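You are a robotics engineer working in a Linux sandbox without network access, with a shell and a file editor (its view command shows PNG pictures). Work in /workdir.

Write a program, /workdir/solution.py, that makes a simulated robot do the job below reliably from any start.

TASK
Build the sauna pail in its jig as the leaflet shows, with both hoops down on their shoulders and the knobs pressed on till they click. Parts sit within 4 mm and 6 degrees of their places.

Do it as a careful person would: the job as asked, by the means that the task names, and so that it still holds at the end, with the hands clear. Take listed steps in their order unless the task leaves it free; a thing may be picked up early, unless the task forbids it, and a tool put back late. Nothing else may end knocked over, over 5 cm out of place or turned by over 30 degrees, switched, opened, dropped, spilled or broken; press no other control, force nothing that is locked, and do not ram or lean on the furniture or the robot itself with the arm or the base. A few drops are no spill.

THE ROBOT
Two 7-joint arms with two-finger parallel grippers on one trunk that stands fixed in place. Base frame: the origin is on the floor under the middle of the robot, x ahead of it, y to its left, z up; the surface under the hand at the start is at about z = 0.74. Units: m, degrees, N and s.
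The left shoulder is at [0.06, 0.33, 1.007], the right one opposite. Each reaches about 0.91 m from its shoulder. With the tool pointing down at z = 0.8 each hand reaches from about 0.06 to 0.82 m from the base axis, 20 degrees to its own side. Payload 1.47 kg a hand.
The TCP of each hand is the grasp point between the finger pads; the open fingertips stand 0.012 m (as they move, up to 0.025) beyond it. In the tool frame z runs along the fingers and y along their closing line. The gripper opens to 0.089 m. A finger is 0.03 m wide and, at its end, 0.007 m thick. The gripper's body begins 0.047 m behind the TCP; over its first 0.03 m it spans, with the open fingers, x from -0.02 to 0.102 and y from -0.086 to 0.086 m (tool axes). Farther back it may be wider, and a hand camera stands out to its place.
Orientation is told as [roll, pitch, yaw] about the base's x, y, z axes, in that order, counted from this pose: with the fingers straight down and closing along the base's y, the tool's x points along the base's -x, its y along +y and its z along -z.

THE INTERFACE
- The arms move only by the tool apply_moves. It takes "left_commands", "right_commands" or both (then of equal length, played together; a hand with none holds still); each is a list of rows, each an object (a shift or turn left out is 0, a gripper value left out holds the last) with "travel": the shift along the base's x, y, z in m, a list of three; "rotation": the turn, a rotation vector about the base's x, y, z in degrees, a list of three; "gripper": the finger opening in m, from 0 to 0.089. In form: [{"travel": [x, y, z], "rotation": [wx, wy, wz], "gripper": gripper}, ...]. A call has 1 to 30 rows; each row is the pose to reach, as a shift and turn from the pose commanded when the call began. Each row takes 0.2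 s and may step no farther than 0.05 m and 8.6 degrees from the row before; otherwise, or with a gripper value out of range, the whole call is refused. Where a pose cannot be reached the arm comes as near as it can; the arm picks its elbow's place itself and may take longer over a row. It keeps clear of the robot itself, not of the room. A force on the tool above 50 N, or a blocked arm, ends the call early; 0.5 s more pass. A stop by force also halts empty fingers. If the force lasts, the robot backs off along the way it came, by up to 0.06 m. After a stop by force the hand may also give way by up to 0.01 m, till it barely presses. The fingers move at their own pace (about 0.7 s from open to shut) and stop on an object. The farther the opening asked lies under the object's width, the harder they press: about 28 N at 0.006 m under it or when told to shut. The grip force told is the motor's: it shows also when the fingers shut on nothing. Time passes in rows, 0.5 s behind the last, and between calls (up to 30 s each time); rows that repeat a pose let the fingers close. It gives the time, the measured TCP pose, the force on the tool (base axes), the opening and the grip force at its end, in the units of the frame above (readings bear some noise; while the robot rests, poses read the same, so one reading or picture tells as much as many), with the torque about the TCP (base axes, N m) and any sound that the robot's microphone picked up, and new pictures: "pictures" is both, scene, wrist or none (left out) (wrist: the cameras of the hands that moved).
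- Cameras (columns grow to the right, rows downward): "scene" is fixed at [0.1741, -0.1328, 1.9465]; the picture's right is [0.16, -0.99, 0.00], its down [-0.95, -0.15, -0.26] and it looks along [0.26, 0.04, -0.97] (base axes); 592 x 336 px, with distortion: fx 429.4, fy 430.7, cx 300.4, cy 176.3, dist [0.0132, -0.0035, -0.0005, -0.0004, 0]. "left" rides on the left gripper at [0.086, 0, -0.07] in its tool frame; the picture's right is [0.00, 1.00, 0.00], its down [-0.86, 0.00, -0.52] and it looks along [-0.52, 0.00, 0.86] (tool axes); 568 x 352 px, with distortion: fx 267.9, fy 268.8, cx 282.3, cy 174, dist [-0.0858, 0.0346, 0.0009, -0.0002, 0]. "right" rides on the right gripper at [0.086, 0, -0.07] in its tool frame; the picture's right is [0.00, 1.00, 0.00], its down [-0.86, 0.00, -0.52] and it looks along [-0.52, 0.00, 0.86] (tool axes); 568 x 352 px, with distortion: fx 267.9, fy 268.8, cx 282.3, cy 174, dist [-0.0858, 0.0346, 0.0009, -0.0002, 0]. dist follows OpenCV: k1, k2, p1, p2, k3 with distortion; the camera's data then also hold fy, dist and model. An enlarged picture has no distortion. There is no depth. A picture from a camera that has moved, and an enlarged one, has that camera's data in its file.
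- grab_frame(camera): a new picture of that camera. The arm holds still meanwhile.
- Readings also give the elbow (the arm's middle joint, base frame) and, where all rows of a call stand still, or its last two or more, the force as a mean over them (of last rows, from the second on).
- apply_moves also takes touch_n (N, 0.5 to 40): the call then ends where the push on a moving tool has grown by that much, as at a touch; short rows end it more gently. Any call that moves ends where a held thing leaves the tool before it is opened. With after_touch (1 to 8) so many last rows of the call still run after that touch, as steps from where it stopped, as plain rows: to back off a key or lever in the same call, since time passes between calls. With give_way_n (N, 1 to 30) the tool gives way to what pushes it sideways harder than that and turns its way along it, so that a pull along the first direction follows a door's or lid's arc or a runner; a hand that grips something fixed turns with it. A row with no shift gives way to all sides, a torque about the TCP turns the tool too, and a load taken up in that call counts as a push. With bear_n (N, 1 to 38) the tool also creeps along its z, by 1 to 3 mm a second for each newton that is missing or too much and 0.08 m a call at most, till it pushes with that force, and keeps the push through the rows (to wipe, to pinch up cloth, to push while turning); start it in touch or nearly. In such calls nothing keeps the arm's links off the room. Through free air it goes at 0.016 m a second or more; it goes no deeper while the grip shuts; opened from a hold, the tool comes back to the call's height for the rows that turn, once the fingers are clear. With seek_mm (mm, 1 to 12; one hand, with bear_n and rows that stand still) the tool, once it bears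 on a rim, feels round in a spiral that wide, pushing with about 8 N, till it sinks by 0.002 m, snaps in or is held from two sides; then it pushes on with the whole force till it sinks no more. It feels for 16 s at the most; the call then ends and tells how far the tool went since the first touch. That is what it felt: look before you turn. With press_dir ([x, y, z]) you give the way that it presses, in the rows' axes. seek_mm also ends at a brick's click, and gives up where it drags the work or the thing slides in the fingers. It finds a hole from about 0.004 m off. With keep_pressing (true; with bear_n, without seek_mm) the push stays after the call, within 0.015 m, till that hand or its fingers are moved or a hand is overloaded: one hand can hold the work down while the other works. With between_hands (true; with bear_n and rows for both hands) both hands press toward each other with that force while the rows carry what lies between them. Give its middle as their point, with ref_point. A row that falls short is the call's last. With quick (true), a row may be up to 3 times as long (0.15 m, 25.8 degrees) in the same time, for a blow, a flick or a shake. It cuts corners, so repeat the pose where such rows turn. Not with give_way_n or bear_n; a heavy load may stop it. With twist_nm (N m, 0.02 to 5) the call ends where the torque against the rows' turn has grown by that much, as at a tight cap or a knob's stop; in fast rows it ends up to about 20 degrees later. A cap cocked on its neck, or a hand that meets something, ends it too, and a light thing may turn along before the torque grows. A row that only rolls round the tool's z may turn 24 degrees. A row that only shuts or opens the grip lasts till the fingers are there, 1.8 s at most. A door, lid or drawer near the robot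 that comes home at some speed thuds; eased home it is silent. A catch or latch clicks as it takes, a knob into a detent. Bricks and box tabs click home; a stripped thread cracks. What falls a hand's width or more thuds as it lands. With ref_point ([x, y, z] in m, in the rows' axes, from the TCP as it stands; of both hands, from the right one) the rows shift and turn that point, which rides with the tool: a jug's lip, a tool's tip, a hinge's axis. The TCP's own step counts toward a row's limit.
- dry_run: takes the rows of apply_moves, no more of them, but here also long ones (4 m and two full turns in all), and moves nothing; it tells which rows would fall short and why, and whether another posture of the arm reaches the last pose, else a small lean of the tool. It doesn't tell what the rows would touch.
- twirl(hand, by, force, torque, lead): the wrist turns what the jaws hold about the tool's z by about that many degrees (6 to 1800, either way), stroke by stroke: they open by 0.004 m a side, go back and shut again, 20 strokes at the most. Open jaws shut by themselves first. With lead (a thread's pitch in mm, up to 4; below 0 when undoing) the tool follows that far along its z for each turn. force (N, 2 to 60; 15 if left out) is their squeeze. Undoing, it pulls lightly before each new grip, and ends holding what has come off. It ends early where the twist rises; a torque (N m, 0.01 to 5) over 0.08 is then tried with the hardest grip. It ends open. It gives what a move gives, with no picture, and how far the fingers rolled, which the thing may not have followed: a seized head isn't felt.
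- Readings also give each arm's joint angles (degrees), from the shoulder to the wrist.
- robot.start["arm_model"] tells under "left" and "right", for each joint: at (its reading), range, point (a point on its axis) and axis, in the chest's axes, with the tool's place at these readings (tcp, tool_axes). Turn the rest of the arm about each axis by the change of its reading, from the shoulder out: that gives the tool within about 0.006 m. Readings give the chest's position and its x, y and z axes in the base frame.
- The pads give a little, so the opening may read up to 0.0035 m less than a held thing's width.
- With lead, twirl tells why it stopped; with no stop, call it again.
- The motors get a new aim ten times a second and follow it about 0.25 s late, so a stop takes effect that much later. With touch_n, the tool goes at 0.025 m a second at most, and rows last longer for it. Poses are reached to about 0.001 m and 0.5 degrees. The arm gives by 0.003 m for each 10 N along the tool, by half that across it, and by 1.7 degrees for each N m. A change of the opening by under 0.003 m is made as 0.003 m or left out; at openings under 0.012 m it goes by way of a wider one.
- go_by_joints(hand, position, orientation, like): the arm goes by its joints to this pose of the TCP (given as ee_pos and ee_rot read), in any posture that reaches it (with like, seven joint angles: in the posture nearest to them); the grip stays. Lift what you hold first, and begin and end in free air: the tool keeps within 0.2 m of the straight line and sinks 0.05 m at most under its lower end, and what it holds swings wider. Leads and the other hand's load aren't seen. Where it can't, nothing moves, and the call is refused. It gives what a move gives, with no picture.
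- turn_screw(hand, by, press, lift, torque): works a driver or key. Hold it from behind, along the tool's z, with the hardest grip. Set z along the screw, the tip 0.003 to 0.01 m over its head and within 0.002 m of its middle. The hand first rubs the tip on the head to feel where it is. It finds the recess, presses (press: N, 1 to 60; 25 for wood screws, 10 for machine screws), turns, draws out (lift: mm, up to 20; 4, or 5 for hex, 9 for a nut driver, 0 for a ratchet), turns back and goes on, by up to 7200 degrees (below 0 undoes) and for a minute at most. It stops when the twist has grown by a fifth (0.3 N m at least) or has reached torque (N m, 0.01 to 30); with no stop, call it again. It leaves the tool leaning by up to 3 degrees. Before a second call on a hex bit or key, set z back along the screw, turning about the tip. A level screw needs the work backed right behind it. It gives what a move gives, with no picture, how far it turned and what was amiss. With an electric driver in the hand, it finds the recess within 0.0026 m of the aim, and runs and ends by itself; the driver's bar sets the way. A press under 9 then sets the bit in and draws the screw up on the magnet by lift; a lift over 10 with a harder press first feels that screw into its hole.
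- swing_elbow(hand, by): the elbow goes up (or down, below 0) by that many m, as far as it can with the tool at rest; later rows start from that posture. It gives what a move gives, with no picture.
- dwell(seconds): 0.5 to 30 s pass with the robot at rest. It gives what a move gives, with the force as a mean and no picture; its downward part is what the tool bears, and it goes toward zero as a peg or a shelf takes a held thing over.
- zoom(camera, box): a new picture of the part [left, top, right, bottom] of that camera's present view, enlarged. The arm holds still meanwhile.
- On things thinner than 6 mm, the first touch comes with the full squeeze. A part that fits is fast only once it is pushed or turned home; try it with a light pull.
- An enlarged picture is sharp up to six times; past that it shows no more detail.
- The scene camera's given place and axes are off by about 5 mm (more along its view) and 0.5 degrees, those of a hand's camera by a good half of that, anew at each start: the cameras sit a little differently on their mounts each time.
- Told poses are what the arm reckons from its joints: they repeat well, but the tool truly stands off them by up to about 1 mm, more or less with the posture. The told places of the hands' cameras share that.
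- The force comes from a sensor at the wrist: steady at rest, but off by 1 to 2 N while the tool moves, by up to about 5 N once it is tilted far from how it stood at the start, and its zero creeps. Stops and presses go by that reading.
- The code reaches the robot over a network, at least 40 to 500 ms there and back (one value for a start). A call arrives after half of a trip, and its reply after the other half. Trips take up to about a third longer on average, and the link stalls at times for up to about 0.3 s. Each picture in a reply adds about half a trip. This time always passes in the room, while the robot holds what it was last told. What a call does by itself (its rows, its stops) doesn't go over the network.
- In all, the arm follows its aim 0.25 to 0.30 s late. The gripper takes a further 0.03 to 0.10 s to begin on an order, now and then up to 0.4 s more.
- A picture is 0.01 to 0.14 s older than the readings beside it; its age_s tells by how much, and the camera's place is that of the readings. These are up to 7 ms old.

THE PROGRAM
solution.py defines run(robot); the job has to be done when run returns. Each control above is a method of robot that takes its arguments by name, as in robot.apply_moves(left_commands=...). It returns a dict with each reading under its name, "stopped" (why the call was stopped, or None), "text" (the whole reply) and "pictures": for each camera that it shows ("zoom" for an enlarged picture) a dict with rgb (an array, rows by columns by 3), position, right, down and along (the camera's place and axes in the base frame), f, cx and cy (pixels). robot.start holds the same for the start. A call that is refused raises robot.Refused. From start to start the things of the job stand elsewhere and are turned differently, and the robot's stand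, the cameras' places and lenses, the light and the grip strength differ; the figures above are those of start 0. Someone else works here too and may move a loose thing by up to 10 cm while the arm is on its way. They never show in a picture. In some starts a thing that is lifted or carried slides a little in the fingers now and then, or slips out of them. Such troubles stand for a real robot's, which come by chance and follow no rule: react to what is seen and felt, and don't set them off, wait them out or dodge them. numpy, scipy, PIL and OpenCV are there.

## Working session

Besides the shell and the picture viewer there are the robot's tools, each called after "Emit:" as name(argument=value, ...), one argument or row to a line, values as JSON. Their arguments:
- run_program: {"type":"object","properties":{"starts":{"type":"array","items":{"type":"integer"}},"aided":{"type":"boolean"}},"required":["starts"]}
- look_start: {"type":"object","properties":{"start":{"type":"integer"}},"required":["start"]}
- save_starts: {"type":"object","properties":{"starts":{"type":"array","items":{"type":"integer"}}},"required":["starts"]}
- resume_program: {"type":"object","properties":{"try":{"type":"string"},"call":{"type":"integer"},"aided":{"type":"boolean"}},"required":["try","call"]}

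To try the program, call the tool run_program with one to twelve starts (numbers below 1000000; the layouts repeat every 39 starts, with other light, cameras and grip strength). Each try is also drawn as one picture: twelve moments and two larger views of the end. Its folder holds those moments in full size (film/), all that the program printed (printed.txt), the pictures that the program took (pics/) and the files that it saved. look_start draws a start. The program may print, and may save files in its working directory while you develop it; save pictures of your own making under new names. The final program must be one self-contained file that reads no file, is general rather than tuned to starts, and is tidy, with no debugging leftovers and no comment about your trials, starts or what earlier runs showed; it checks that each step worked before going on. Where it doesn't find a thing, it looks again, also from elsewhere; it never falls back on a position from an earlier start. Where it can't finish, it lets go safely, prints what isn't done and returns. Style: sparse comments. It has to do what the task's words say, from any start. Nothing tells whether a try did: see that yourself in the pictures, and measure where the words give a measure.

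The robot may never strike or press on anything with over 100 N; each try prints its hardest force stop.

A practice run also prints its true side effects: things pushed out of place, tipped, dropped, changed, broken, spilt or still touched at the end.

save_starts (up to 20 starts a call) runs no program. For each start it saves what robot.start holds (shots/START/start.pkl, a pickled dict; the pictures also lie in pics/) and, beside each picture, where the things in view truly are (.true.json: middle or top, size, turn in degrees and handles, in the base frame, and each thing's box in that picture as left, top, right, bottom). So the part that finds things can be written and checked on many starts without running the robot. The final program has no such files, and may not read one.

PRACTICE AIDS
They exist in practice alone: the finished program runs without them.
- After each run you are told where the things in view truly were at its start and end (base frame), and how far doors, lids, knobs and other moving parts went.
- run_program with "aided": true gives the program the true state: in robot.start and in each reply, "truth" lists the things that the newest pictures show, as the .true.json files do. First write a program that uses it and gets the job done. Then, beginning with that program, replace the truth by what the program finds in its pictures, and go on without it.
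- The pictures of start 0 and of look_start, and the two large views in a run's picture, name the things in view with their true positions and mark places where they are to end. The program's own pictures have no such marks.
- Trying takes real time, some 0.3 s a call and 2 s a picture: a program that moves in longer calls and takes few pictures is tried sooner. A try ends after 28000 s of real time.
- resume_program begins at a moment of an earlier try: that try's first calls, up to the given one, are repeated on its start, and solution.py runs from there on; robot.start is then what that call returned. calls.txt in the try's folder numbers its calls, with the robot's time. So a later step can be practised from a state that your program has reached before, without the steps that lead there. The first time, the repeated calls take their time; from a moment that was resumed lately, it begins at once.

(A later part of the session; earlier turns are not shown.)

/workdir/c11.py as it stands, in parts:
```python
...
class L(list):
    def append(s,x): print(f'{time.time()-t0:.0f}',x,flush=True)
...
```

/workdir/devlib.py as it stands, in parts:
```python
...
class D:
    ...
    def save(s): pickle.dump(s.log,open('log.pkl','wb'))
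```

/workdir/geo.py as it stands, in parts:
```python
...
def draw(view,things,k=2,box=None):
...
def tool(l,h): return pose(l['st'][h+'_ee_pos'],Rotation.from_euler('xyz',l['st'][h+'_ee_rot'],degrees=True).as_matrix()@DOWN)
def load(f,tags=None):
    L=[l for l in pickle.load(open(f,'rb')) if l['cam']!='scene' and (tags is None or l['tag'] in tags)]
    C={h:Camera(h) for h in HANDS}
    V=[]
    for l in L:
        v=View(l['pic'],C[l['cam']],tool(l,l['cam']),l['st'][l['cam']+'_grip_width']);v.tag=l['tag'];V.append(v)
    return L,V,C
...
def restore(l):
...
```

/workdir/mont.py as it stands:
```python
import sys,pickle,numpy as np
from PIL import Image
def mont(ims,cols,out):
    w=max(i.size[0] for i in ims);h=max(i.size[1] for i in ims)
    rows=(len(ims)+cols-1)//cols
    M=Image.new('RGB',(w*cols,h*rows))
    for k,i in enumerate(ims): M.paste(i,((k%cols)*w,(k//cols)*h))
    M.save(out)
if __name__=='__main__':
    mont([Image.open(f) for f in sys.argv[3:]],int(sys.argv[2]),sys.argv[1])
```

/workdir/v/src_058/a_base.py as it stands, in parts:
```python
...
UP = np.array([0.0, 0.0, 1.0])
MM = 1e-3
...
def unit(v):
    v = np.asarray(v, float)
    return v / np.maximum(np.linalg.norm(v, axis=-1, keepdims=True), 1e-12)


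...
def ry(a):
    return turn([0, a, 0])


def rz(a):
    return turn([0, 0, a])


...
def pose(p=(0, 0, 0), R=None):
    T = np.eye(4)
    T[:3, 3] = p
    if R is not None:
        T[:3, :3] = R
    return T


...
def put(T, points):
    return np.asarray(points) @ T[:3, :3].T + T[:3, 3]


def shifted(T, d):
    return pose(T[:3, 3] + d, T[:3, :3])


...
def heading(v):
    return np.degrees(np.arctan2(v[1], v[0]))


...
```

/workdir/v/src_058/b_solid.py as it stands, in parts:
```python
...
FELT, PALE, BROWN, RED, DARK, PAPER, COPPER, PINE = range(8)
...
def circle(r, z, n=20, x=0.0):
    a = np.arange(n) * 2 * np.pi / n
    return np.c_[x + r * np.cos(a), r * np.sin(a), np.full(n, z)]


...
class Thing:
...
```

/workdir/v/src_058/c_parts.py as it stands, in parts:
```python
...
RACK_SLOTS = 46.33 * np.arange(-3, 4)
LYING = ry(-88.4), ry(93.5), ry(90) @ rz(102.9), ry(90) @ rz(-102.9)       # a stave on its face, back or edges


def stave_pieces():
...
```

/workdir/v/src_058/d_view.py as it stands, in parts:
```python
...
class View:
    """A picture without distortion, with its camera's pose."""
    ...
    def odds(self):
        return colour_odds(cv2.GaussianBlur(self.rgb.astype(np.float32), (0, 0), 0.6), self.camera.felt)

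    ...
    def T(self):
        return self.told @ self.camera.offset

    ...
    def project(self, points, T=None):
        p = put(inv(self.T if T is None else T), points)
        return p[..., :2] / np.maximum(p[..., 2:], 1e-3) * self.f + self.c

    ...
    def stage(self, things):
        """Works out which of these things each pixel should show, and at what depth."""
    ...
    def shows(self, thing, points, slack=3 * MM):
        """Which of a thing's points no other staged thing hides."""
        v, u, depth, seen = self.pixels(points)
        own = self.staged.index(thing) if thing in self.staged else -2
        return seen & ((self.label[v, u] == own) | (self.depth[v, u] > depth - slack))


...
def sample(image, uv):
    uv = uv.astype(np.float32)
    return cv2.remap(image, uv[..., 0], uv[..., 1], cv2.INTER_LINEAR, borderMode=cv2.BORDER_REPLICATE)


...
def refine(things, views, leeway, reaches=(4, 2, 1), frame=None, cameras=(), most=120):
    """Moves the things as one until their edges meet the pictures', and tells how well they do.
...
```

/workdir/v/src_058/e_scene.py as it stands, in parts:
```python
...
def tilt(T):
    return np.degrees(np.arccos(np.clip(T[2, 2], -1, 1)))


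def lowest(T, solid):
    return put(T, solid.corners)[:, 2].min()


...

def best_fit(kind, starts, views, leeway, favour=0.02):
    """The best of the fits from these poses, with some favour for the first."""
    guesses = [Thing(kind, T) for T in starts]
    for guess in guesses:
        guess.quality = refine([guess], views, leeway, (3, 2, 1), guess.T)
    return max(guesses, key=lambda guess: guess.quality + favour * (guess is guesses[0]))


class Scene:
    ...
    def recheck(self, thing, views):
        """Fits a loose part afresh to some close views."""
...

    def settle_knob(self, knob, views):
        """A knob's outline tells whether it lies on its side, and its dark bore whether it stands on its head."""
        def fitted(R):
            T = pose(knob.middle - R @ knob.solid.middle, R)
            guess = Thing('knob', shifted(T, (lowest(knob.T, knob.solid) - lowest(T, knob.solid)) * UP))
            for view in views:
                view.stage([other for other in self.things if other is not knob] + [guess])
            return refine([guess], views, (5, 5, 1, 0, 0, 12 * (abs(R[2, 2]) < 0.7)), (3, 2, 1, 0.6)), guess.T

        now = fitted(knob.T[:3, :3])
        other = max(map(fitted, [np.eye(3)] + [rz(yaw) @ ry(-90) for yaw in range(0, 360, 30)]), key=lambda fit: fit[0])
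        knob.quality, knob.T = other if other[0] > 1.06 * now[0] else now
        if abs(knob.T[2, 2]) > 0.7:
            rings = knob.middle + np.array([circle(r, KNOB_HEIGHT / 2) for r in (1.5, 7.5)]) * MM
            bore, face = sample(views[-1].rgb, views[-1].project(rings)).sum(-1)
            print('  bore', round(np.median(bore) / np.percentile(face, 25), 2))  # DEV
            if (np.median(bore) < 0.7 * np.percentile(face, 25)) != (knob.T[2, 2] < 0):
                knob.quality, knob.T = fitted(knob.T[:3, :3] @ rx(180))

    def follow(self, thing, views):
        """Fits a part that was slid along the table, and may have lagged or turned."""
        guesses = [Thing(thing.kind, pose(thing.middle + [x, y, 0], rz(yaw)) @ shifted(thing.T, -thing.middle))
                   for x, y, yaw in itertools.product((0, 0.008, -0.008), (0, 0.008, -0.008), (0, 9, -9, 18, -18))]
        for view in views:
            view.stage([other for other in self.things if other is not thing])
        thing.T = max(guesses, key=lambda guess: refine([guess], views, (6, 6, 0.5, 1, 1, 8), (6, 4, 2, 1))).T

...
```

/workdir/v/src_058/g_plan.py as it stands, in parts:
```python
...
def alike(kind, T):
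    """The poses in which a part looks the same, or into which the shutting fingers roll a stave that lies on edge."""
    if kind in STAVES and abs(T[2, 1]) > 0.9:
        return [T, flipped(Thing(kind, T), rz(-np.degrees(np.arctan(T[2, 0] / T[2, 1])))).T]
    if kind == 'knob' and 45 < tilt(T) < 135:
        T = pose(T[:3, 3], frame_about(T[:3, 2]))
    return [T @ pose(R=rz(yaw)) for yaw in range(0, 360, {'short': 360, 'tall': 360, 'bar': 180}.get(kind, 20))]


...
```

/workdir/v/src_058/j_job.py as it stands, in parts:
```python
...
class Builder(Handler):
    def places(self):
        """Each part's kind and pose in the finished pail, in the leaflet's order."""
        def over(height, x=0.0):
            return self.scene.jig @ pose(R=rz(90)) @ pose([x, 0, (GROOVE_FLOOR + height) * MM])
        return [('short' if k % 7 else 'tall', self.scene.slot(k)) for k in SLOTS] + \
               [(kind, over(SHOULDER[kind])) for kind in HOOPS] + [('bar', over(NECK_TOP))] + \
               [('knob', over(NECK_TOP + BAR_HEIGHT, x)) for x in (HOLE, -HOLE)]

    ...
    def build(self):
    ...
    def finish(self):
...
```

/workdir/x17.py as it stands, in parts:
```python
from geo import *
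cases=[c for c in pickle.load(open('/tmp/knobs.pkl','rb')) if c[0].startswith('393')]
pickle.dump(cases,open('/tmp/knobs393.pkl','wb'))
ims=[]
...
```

View /tmp/s.png

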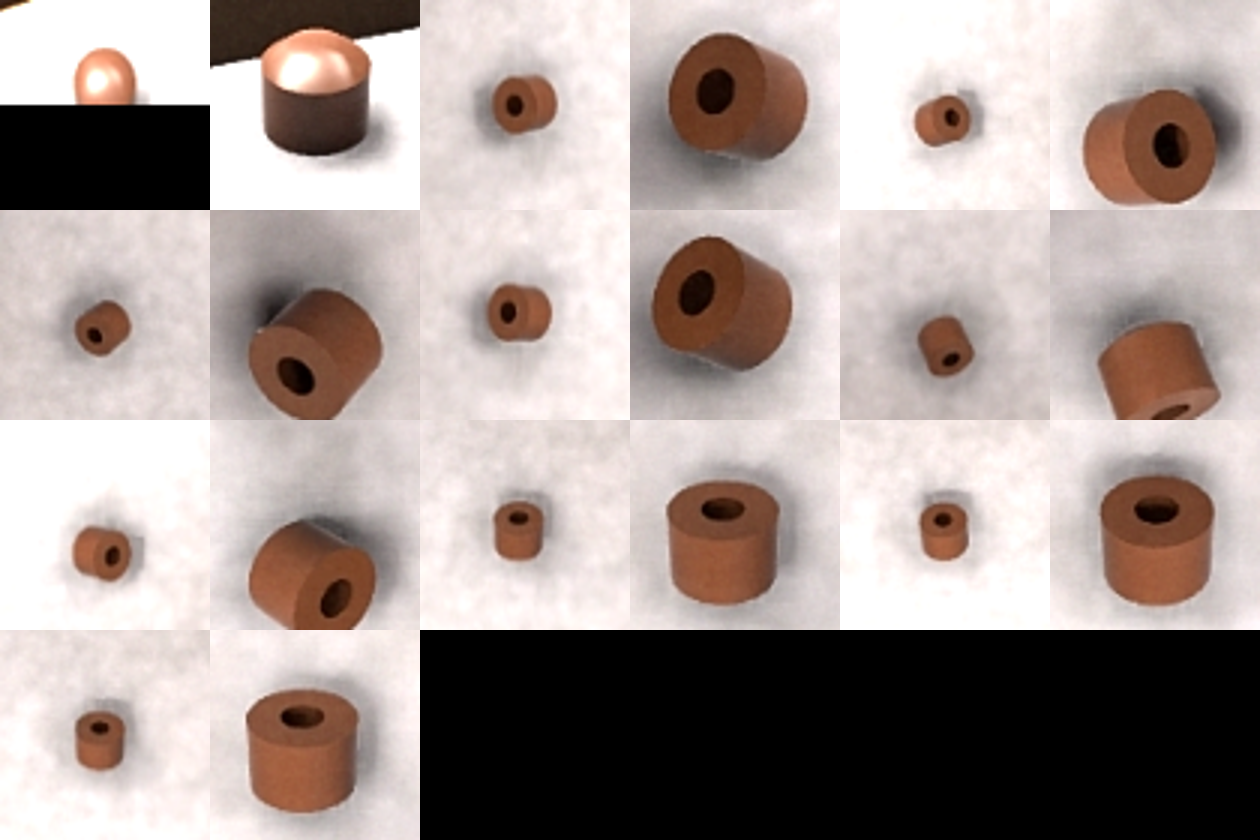

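```bash
cd /workdir && cat > x18.py <<'EOF'
from geo import *
cases=pickle.load(open('/tmp/knobs393.pkl','rb'))
for name,a,b,i in cases[1:]:
    S,v,_=restore(b)
    v0=View(a['pic'],v.camera,tool(a,a['cam']),a['st'][a['cam']+'_grip_width'])
    k=S.loose[i];views=[v0,v]
    # centroid of the brown blob in the far view
    u=v0.project(k.middle).astype(int);w=v0.odds[FELT][u[1]-25:u[1]+25,u[0]-25:u[0]+25]<100
    w&=v0.rgb[u[1]-25:u[1]+25,u[0]-25:u[0]+25,2]<60
    c=np.argwhere(w).mean(0)[::-1]+u-25
    ray=v0.T[:3,:3]@np.r_[(c-v0.c)/v0.f,1];m=v0.T[:3,3]+ray*(0.751-v0.T[2,3])/ray[2]
    res=[]
    for t in (120,130,140,150,160,170,180):
        best=[]
        for yaw in range(0,360,30):
            R=rz(yaw)@ry(-t);T=pose(m-R@k.solid.middle,R);g=Thing('knob',shifted(T,(S.table-lowest(T,k.solid))*UP))
            for w in views: w.stage(S.fixtures+[g])
            q=refine([g],views,(5,5,1,0,0,12),(3,2,1,0.6))
            rings=put(g.T,np.array([circle(r,0) for r in (1.5,7.5)])*MM)
            bore,face=sample(v0.rgb,v0.project(rings)).sum(-1)
            r=np.median(bore)/np.percentile(face,25)
            best.append((q*(1.5 if r<0.7 else 1),q,r,g))
        _,q,r,g=max(best,key=lambda x:x[0]);res.append((q,t,r,g))
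    q,t,r,g=max(res,key=lambda x:x[0]*(1.5 if x[2]<0.7 else 1))
    for w in views: w.stage(S.fixtures+[g])
    q2=refine([g],views,(5,5,2,6,6,12),(2,1,0.6,0.6))
    print(name,m.round(3),[(t,round(q,2),round(r,2)) for q,t,r,_ in res],'free',round(q2,2),round(tilt(g.T),1),round(heading(g.T[:,2])),round((lowest(g.T,g.solid)-S.table)/MM,1))
EOF
python x18.py 2>&1 | sed 's/np.float64//g'
```

```text
393@927 [ 0.628 -0.278  0.751] [(120, (0.36), (0.32)), (130, (0.42), (0.24)), (140, (0.48), (0.21)), (150, (0.45), (0.22)), (160, (0.35), (0.67)), (170, (0.19), (0.36)), (180, (0.16), (0.93))] free 0.5 141.6 -116 -0.3
393@934 [ 0.629 -0.278  0.751] [(120, (0.42), (0.43)), (130, (0.46), (0.3)), (140, (0.5), (0.18)), (150, (0.48), (0.23)), (160, (0.42), (0.44)), (170, (0.4), (0.62)), (180, (0.27), (0.71))] free 0.51 141.4 -117 -0.7
393@1000 [ 0.628 -0.278  0.751] [(120, (0.44), (0.41)), (130, (0.53), (0.2)), (140, (0.61), (0.16)), (150, (0.59), (0.17)), (160, (0.57), (0.4)), (170, (0.53), (0.92)), (180, (0.36), (0.87))] free 0.62 140.8 -116 0.4
393@1007 [ 0.628 -0.278  0.751] [(120, (0.35), (0.26)), (130, (0.41), (0.2)), (140, (0.47), (0.19)), (150, (0.45), (0.19)), (160, (0.39), (0.56)), (170, (0.3), (1.01)), (180, (0.16), (1.07))] free 0.48 141.1 -115 -0.4
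393@1015 [ 0.629 -0.278  0.751] [(120, (0.44), (0.2)), (130, (0.52), (0.17)), (140, (0.59), (0.16)), (150, (0.55), (0.18)), (160, (0.5), (0.59)), (170, (0.5), (1.13)), (180, (0.38), (1.1))] free 0.62 142.4 -116 0.1
393@1023 [ 0.629 -0.278  0.751] [(120, (0.28), (0.4)), (130, (0.34), (0.33)), (140, (0.39), (0.24)), (150, (0.4), (0.26)), (160, (0.35), (0.59)), (170, (0.23), (1.03)), (180, (0.19), (0.93))] free 0.4 146.3 -106 -0.6
393@1082 [ 0.628 -0.278  0.751] [(120, (0.37), (0.36)), (130, (0.49), (0.35)), (140, (0.58), (0.23)), (150, (0.56), (0.24)), (160, (0.53), (0.44)), (170, (0.51), (0.94)), (180, (0.49), (1.11))] free 0.59 141.4 -115 -1.1
393@1216 [ 0.63  -0.279  0.751] [(120, (0.31), (0.4)), (130, (0.37), (0.27)), (140, (0.44), (0.22)), (150, (0.45), (0.22)), (160, (0.45), (0.48)), (170, (0.4), (0.98)), (180, (0.26), (1.11))] free 0.46 146.7 -114 -1.6
393@1350 [ 0.632 -0.278  0.751] [(120, (0.32), (0.26)), (130, (0.41), (0.29)), (140, (0.54), (0.19)), (150, (0.5), (0.2)), (160, (0.49), (0.54)), (170, (0.46), (0.91)), (180, (0.45), (1.03))] free 0.53 141.2 -117 -0.6
```

```bash
cd /workdir && cat > /tmp/e.py <<'EOF'
import re
p='src/e_scene.py';s=open(p).read()
a=s.index("    def settle_knob");b=s.index("    def follow(")
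s=s[:a]+'''    def settle_knob(self, knob, views):
        """A knob may stand, lie on its side or rest on its dome; its outline and its dark bore tell which."""
        def fitted(R):
            T = pose(knob.middle - R @ knob.solid.middle, R)
            guess = Thing('knob', shifted(T, (lowest(knob.T, knob.solid) - lowest(T, knob.solid)) * UP))
            for view in views:
                view.stage([other for other in self.things if other is not knob] + [guess])
            quality = refine([guess], views, (5, 5, 1, 0, 0, 12 * (abs(R[2, 2]) < 0.95)), (3, 2, 1, 0.6))
            return quality * 1.2 ** sum(bore_vote(guess, view) for view in views), quality, guess.T

        turns = [rz(yaw) @ ry(-lean) for lean in KNOB_LEANS for yaw in range(0, 360, 30 if lean % 180 else 360)]
        now, other = fitted(knob.T[:3, :3]), max(map(fitted, turns), key=lambda fit: fit[0])
        worth, knob.quality, knob.T = other if other[0] > 1.06 * now[0] else now
        print('  knob', round(tilt(knob.T)), round(worth / knob.quality, 2))  # DEV

'''+s[b:]
s=s.replace('''def best_fit(kind''','''def bore_vote(knob, view):
    """One if the view shows the knob's bore where it should, minus one if it doesn't, zero if it can't tell."""
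    rings = put(knob.T, np.array([circle(r, 0) for r in (1.5, 7.5)]) * MM)
    if unit(knob.T[:3, 3] - view.T[:3, 3]) @ knob.T[:3, 2] < 0.35 or not view.shows(knob, rings[0]).all():
        return 0
    bore, face = sample(view.rgb, view.project(rings)).sum(-1)
    return 1 if np.median(bore) < 0.7 * np.percentile(face, 25) else -1


def best_fit(kind''')
open(p,'w').write(s)
p='src/c_parts.py';s=open(p).read()
s=s.replace("# a stave on its face, back or edges\n","# a stave on its face, back or edges\nKNOB_LEANS = 0, 90, 141, 180        # a knob on its foot, on its side, on its rim and dome, on its dome\n")
open(p,'w').write(s)
p='src/g_plan.py';s=open(p).read()
s=s.replace("45 < tilt(T) < 135","15 < tilt(T) < 165")
open(p,'w').write(s)
EOF
python /tmp/e.py
cat > x16.py <<'EOF'
from geo import *
from PIL import ImageDraw
import io,contextlib
cases=pickle.load(open('/tmp/knobs.pkl','rb'))
ims=[];t0=time.time();n=0;qs=[]
for name,a,b,i in cases:
    try: S,v,_=restore(b)
    except Exception as e: continue
    v0=View(a['pic'],v.camera,tool(a,a['cam']),a['st'][a['cam']+'_grip_width'])
    k=S.loose[i];m=k.middle;t00=tilt(k.T)
    if name.startswith('393') and name!='393@860': m=np.array([0.630,-0.276])
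    k.T=pose([*m[:2],lowest(k.T,k.solid)])
    with contextlib.redirect_stdout(io.StringIO()) as o: S.recheck(k,[v0,v])
    n+=1
    if tilt(k.T)<5 and t00<5 and k.quality>0.45 and not name.startswith('393'): qs.append(k.quality);continue
    u=v.project(k.middle);im=np.array(draw(v.stage(S.things),[k],2))
    c=((u+0.5)*2).astype(int)
    im=Image.fromarray(np.clip(im*1.6,0,255).astype(np.uint8)).crop((c[0]-70,c[1]-70,c[0]+70,c[1]+70)).rotate(180)
    d=ImageDraw.Draw(im);d.text((1,1),name.replace('_start','_'),fill=(255,0,0));d.text((1,126),f'q{k.quality:.2f} c{k.cover:.1f} '+o.getvalue().strip()[5:],fill=(255,0,0) if tilt(k.T)>5 else (0,0,255))
    ims.append(im)
W=8
out=Image.new('RGB',(140*W,140*((len(ims)+W-1)//W)))
for j,im in enumerate(ims): out.paste(im,(j%W*140,j//W*140))
out.save('/tmp/s.png');print(n,len(ims),time.time()-t0,len(qs),min(qs))
EOF
python x16.py
```

```text
150 30 58.8864369392395 120 0.49428801424484675
```

View /tmp/s.png

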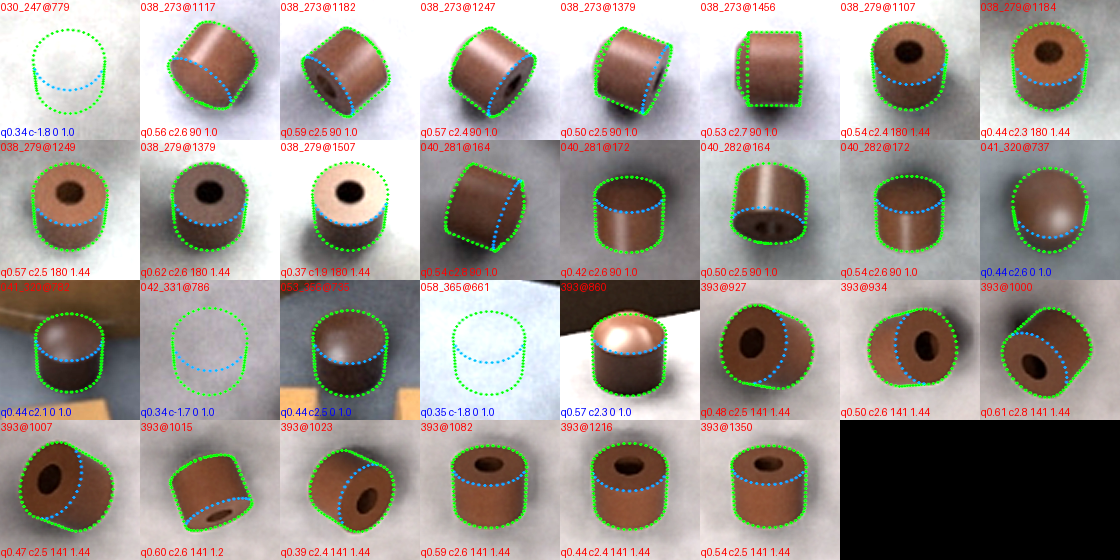

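```bash
cd /workdir && sed -n 785,816p runs/059_start393/calls.txt | cut -c1-150; cat mk.sh fin.sh; ls *.py | tr '\n' ' '; grep -l "RESUME" *.py
```

```text
785 1326.7 s apply_moves
786 1329.4 s apply_moves
787 1330.5 s apply_moves
788 1331.5 s apply_moves
789 1332.6 s apply_moves
790 1333.6 s apply_moves
791 1334.7 s apply_moves
792 1335.7 s apply_moves
793 1336.8 s apply_moves
794 1337.8 s apply_moves
795 1338.9 s apply_moves
796 1340.3 s apply_moves
797 1343.8 s go_by_joints
798 1344.9 s dwell
799 1345.0 s grab_frame
800 1347.3 s apply_moves
801 1348.4 s dwell
802 1348.5 s grab_frame
803 1350.2 s apply_moves
804 1351.1 s apply_moves
805 1353.7 s apply_moves
806 1354.6 s apply_moves
807 1355.8 s apply_moves
808 1357.5 s apply_moves
809 1361.5 s apply_moves
810 1363.0 s apply_moves
811 1366.8 s go_by_joints
812 1367.8 s dwell
813 1367.9 s grab_frame
814 1373.8 s go_by_joints
815 1374.9 s dwell
816 1375.0 s grab_frame
cd /workdir; cat src/*.py dev.py $1 > solution.py; python -c "import solution"
cd /workdir; cat src/*.py | grep -v '# DEV' > solution.py; python -c "import solution"
c1.py c10.py c11.py c2.py c3.py c4.py c5.py c6.py c7.py c8.py c9.py dev.py devlib.py e1.py e2.py ed.py ends.py ends1.py exp.py geo.py mont.py ov.py pl.py rect.py sh.py solution.py st.py t1.py t10.py t11.py t12.py t13.py t14.py t15.py t16.py t17.py t18.py t19.py t2.py t20.py t21.py t3.py t4.py t5.py t6.py t7.py t8.py t9.py train.py tx.py x1.py x10.py x11.py x12.py x13.py x14.py x15.py x16.py x17.py x18.py x2.py x3.py x4.py x5.py x6.py x7.py x8.py x9.py dev.py
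x1.py
x10.py
x11.py
x12.py
x2.py
x5.py
x7.py
x8.py
x9.py
```

```bash
cd /workdir && cat > x19.py <<'EOF'
RESUME=('060_start393',85)
def MAIN(b):
    S=b.scene
    S.built=[Thing(k,T) for k,T in b.places()[:18]];S.loose=[];b.held=None;b.parked={'left'}
    for t in S.built: t.seated=True
    try: b.build()
    finally: b.finish()
EOF
sh mk.sh x19.py; python - <<'EOF'
import pickle
D=pickle.load(open('/workdir/runs/060_start393/marks.pkl','rb'));print(sorted(D['marks'])[:10])
EOF
```

```text
[0, 85]
```

Emit:
resume_program(
  try="059_start393",
  call=810,
)

```text
start 393: the program ran to its end; ended at 1650 s after 157 calls; force stops 0; side effects: none; picture: runs/061_start393/film.png
truly, at the start (base frame, m): tall brown stave middle [0.236, -0.203, 0.839], turned -139.0 degrees; short pale stave middle [0.617, -0.198, 0.802], turned 170.0 degrees; short pale stave middle [0.451, -0.102, 0.802], turned -177.0 degrees; short pale stave middle [0.603, -0.08, 0.802], turned 132.0 degrees; short pale stave middle [0.313, -0.042, 0.802], turned -53.0 degrees; short pale stave middle [0.556, 0.058, 0.802], turned 20.0 degrees; short pale stave middle [0.568, -0.003, 0.802], turned -134.0 degrees; tall brown stave middle [0.282, 0.053, 0.839], turned 126.0 degrees; short pale stave middle [0.424, 0.245, 0.802], turned 118.0 degrees; short pale stave middle [0.232, 0.236, 0.802], turned -169.0 degrees; short pale stave middle [0.236, -0.009, 0.802], turned -145.0 degrees; short pale stave middle [0.519, 0.116, 0.802], turned 102.0 degrees; short pale stave middle [0.329, 0.476, 0.802], turned -83.0 degrees; short pale stave middle [0.242, 0.364, 0.802], turned 102.0 degrees; wide copper hoop middle [0.508, 0.438, 0.748], turned 51.0 degrees;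 narrow copper hoop middle [0.418, -0.346, 0.748], turned 52.0 degrees
truly, at the end (base frame, m): tall brown stave middle [0.431, -0.055, 0.849], turned -89.0 degrees; short pale stave middle [0.504, 0.003, 0.812], turned -12.0 degrees; short pale stave middle [0.356, 0.004, 0.812], turned -167.0 degrees; short pale stave middle [0.398, 0.089, 0.812], turned 116.0 degrees; short pale stave middle [0.489, 0.067, 0.812], turned 39.0 degrees; short pale stave middle [0.399, -0.048, 0.812], turned -115.0 degrees; short pale stave middle [0.372, 0.068, 0.812], turned 141.0 degrees; tall brown stave middle [0.431, 0.095, 0.849], turned 90.0 degrees; short pale stave middle [0.372, -0.028, 0.812], turned -141.0 degrees; short pale stave middle [0.464, -0.048, 0.812], turned -64.0 degrees; short pale stave middle [0.463, 0.088, 0.812], turned 64.0 degrees; short pale stave middle [0.357, 0.038, 0.812], turned 167.0 degrees; short pale stave middle [0.489, -0.027, 0.812], turned -38.0 degrees; short pale stave middle [0.504, 0.037, 0.812], turned 13.0 degrees; wide copper hoop middle [0.43, 0.02, 0.789], turned -13.0 degrees; narrow copper hoop middle [0.43, 0.02, 0.854], turned -38.0 degrees
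[]
The pail is built.
clock 1649.8 cpu 37 MB 388
```

```bash
cd /workdir && cut -c1-220 runs/061_start393/dev.txt; cat ends1.py; python ends1.py 061
```

```text
@85 stock stock 18 built; missing [] []
@135  knob stops 0 right [ 0.629 -0.278  0.749] tilt 0 tool 0 0 w 22 0.0 0.0 0.0 to [ 0.431 -0.05   0.939]
  knob 141 1.44
  pick 0.57 2.6 [  0.0331 164.9463]
@143  knob stops 2 right [ 0.628 -0.279  0.751] tilt 141 tool 18 33 w 22 0.1 0.4 19.7 to [ 0.304 -0.074  0.751]
  knob 141 1.2
  pick 0.59 2.62 [0.0011 1.3882]
  grip 0.0203 [-0.01 -0.68  0.33] [0.0006 0.5204]
  way up 0.269 [0.   0.   0.26]
  lower True [ 8.4 -0.1  0.4]
@163  knob stops 1 right [ 0.311 -0.08   0.751] tilt 90 tool 45 45 w 22 0.6 0.6 9.8 to [ 0.311 -0.08   0.746]
  knob 90 1.0
  pick 0.52 2.64 [0.0038 0.5478]
  grip 0.0217 [-0.21 -1.13  0.65] [0.0008 0.147 ]
  way up 0.092 [ 0.09 -0.12  0.05]
  lower True [0.  0.  3.2]
@183  knob stops 0 left [ 0.311 -0.08   0.749] tilt 0 tool 0 0 w 22 0.0 0.0 -0.4 to [ 0.431 -0.05   0.939]
  knob 0 1.0
  pick 0.64 2.73 [0.0026 0.    ]
  grip 0.0217 [-0.18  2.11  1.13] [0.0011 0.4243]
  way up 0.092 [ 0.09 -0.12  0.05]
  held 0.4 0 [ 0.8 -0.2  0.3] [-0.  -0.4  0. ]
  target 0.56 [-1.1  0.6 -0. ]
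  lower True [ 0.1 -0.6  3.2]
  placed 0.18 [ 0.5 -0.7  0.3] [ 0.2  0.2 -0. ]
@210 press   target 0.41 [ 0.2  0.4 -0. ]
    [ 0.8 -0.6  8.5] [-0.5  1.8  2.3] 0.0 None
    [-0.3 -0.2  8.5] [-0.1  2.   4.6] 0.0 None
    [ 1.  -0.2  8.2] [-0.5  2.   8.1] 0.0 None
    [ 0.3 -0.5  8.1] [-0.1  2.3 10.8] 0.0 None
    [ 0.6 -0.5  7.9] [-0.2  2.5 14.5] 0.0 None
    [ 0.5 -0.5  7.8] [ 0.   2.5 17.1] 0.0 None
    [ 0.6 -0.1  7.7] [ 0.   2.5 19.8] 0.0 None
    [ 0.3 -0.6  6.9] [ 0.1  2.5 22.6] 0.0 snap
@230 examine examined [('t', 0.5, 2.66, [0.1, -0.6, 0.3]), ('t', 0.55, 2.69, [0.0, 1.0, -0.2]), ('s', 0.32, 2.4, [0.7, -0.3, -0.8]), ('s', 0.39, 2.25, [1.2, 0.7, -1.4]), ('s', 0.24, 1.97, [1.4, 0.3, -1.4]), ('s', 0.25, 1
The pail is built.
import sys,glob,os,re
from PIL import Image,ImageDraw
runs=sorted(d for p in sys.argv[1:] for d in glob.glob(f'runs/{p}_start*'))
out=Image.new('RGB',(1440,300*((len(runs)+2)//3)))
for i,r in enumerate(runs):
    f=sorted(glob.glob(r+'/pics/*.png'),key=lambda f:int(re.match(r'\d+',os.path.basename(f)).group()))[-3]
    im=Image.open(f).convert('RGB'); im.thumbnail((480,300)); im=im.rotate(180); ImageDraw.Draw(im).text((4,4),r[5:],fill=(255,255,0))
    out.paste(im,(i%3*480,i//3*300))
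out.save('/tmp/ends.png')
```

View /workdir/runs/061_start393/film.png

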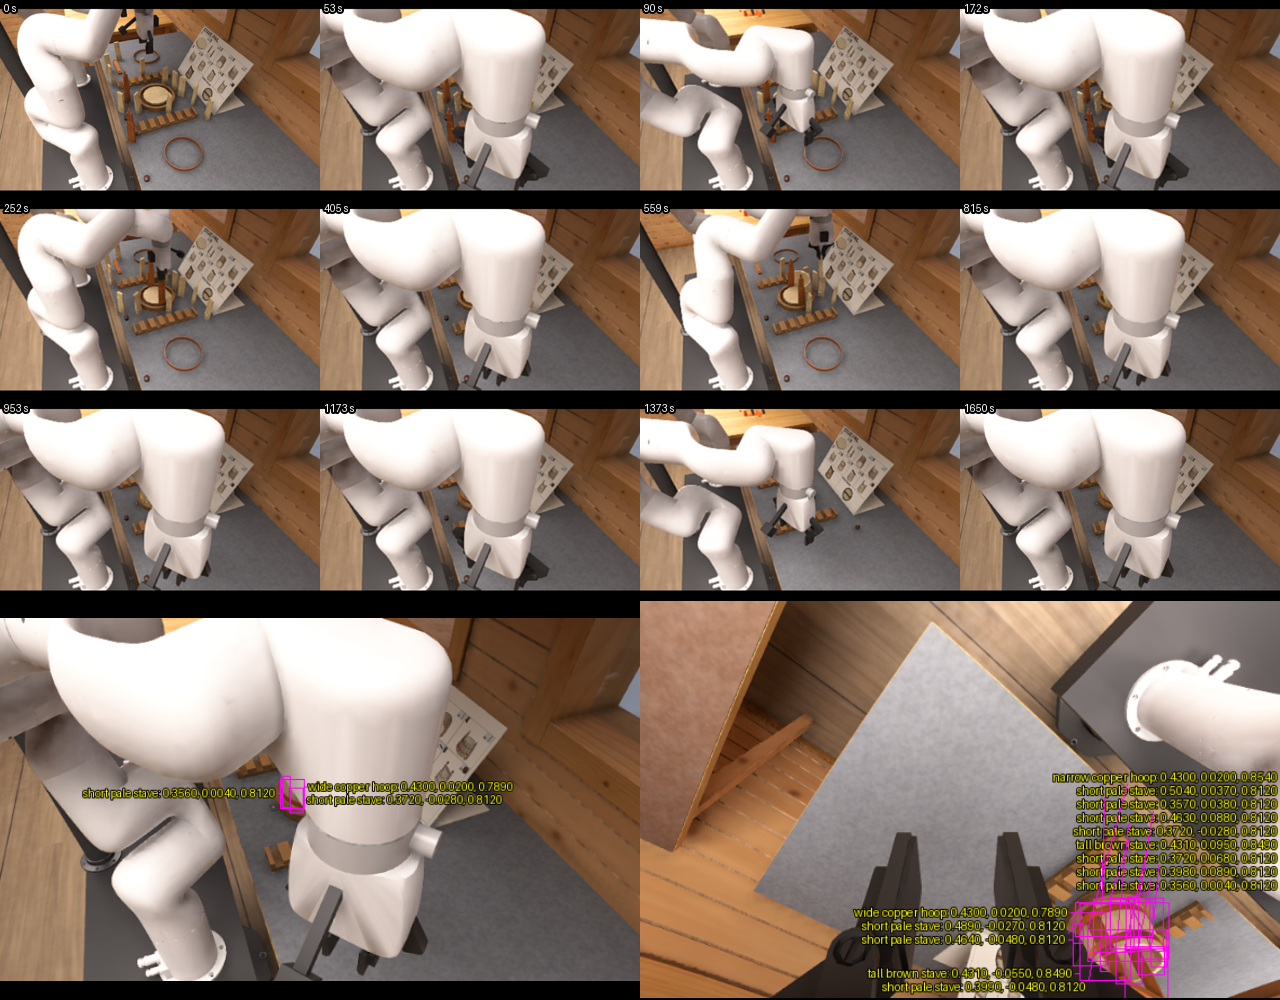

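```bash
cd /workdir && python ends1.py 059 061; sh fin.sh; awk 'length>120' solution.py | wc -l; cp solution.py v/final_062.py; rm -rf v/src_062; cp -r src v/src_062; python -m pyflakes solution.py 2>&1 | head
```

```text
0
python3.13: No module named pyflakes
```

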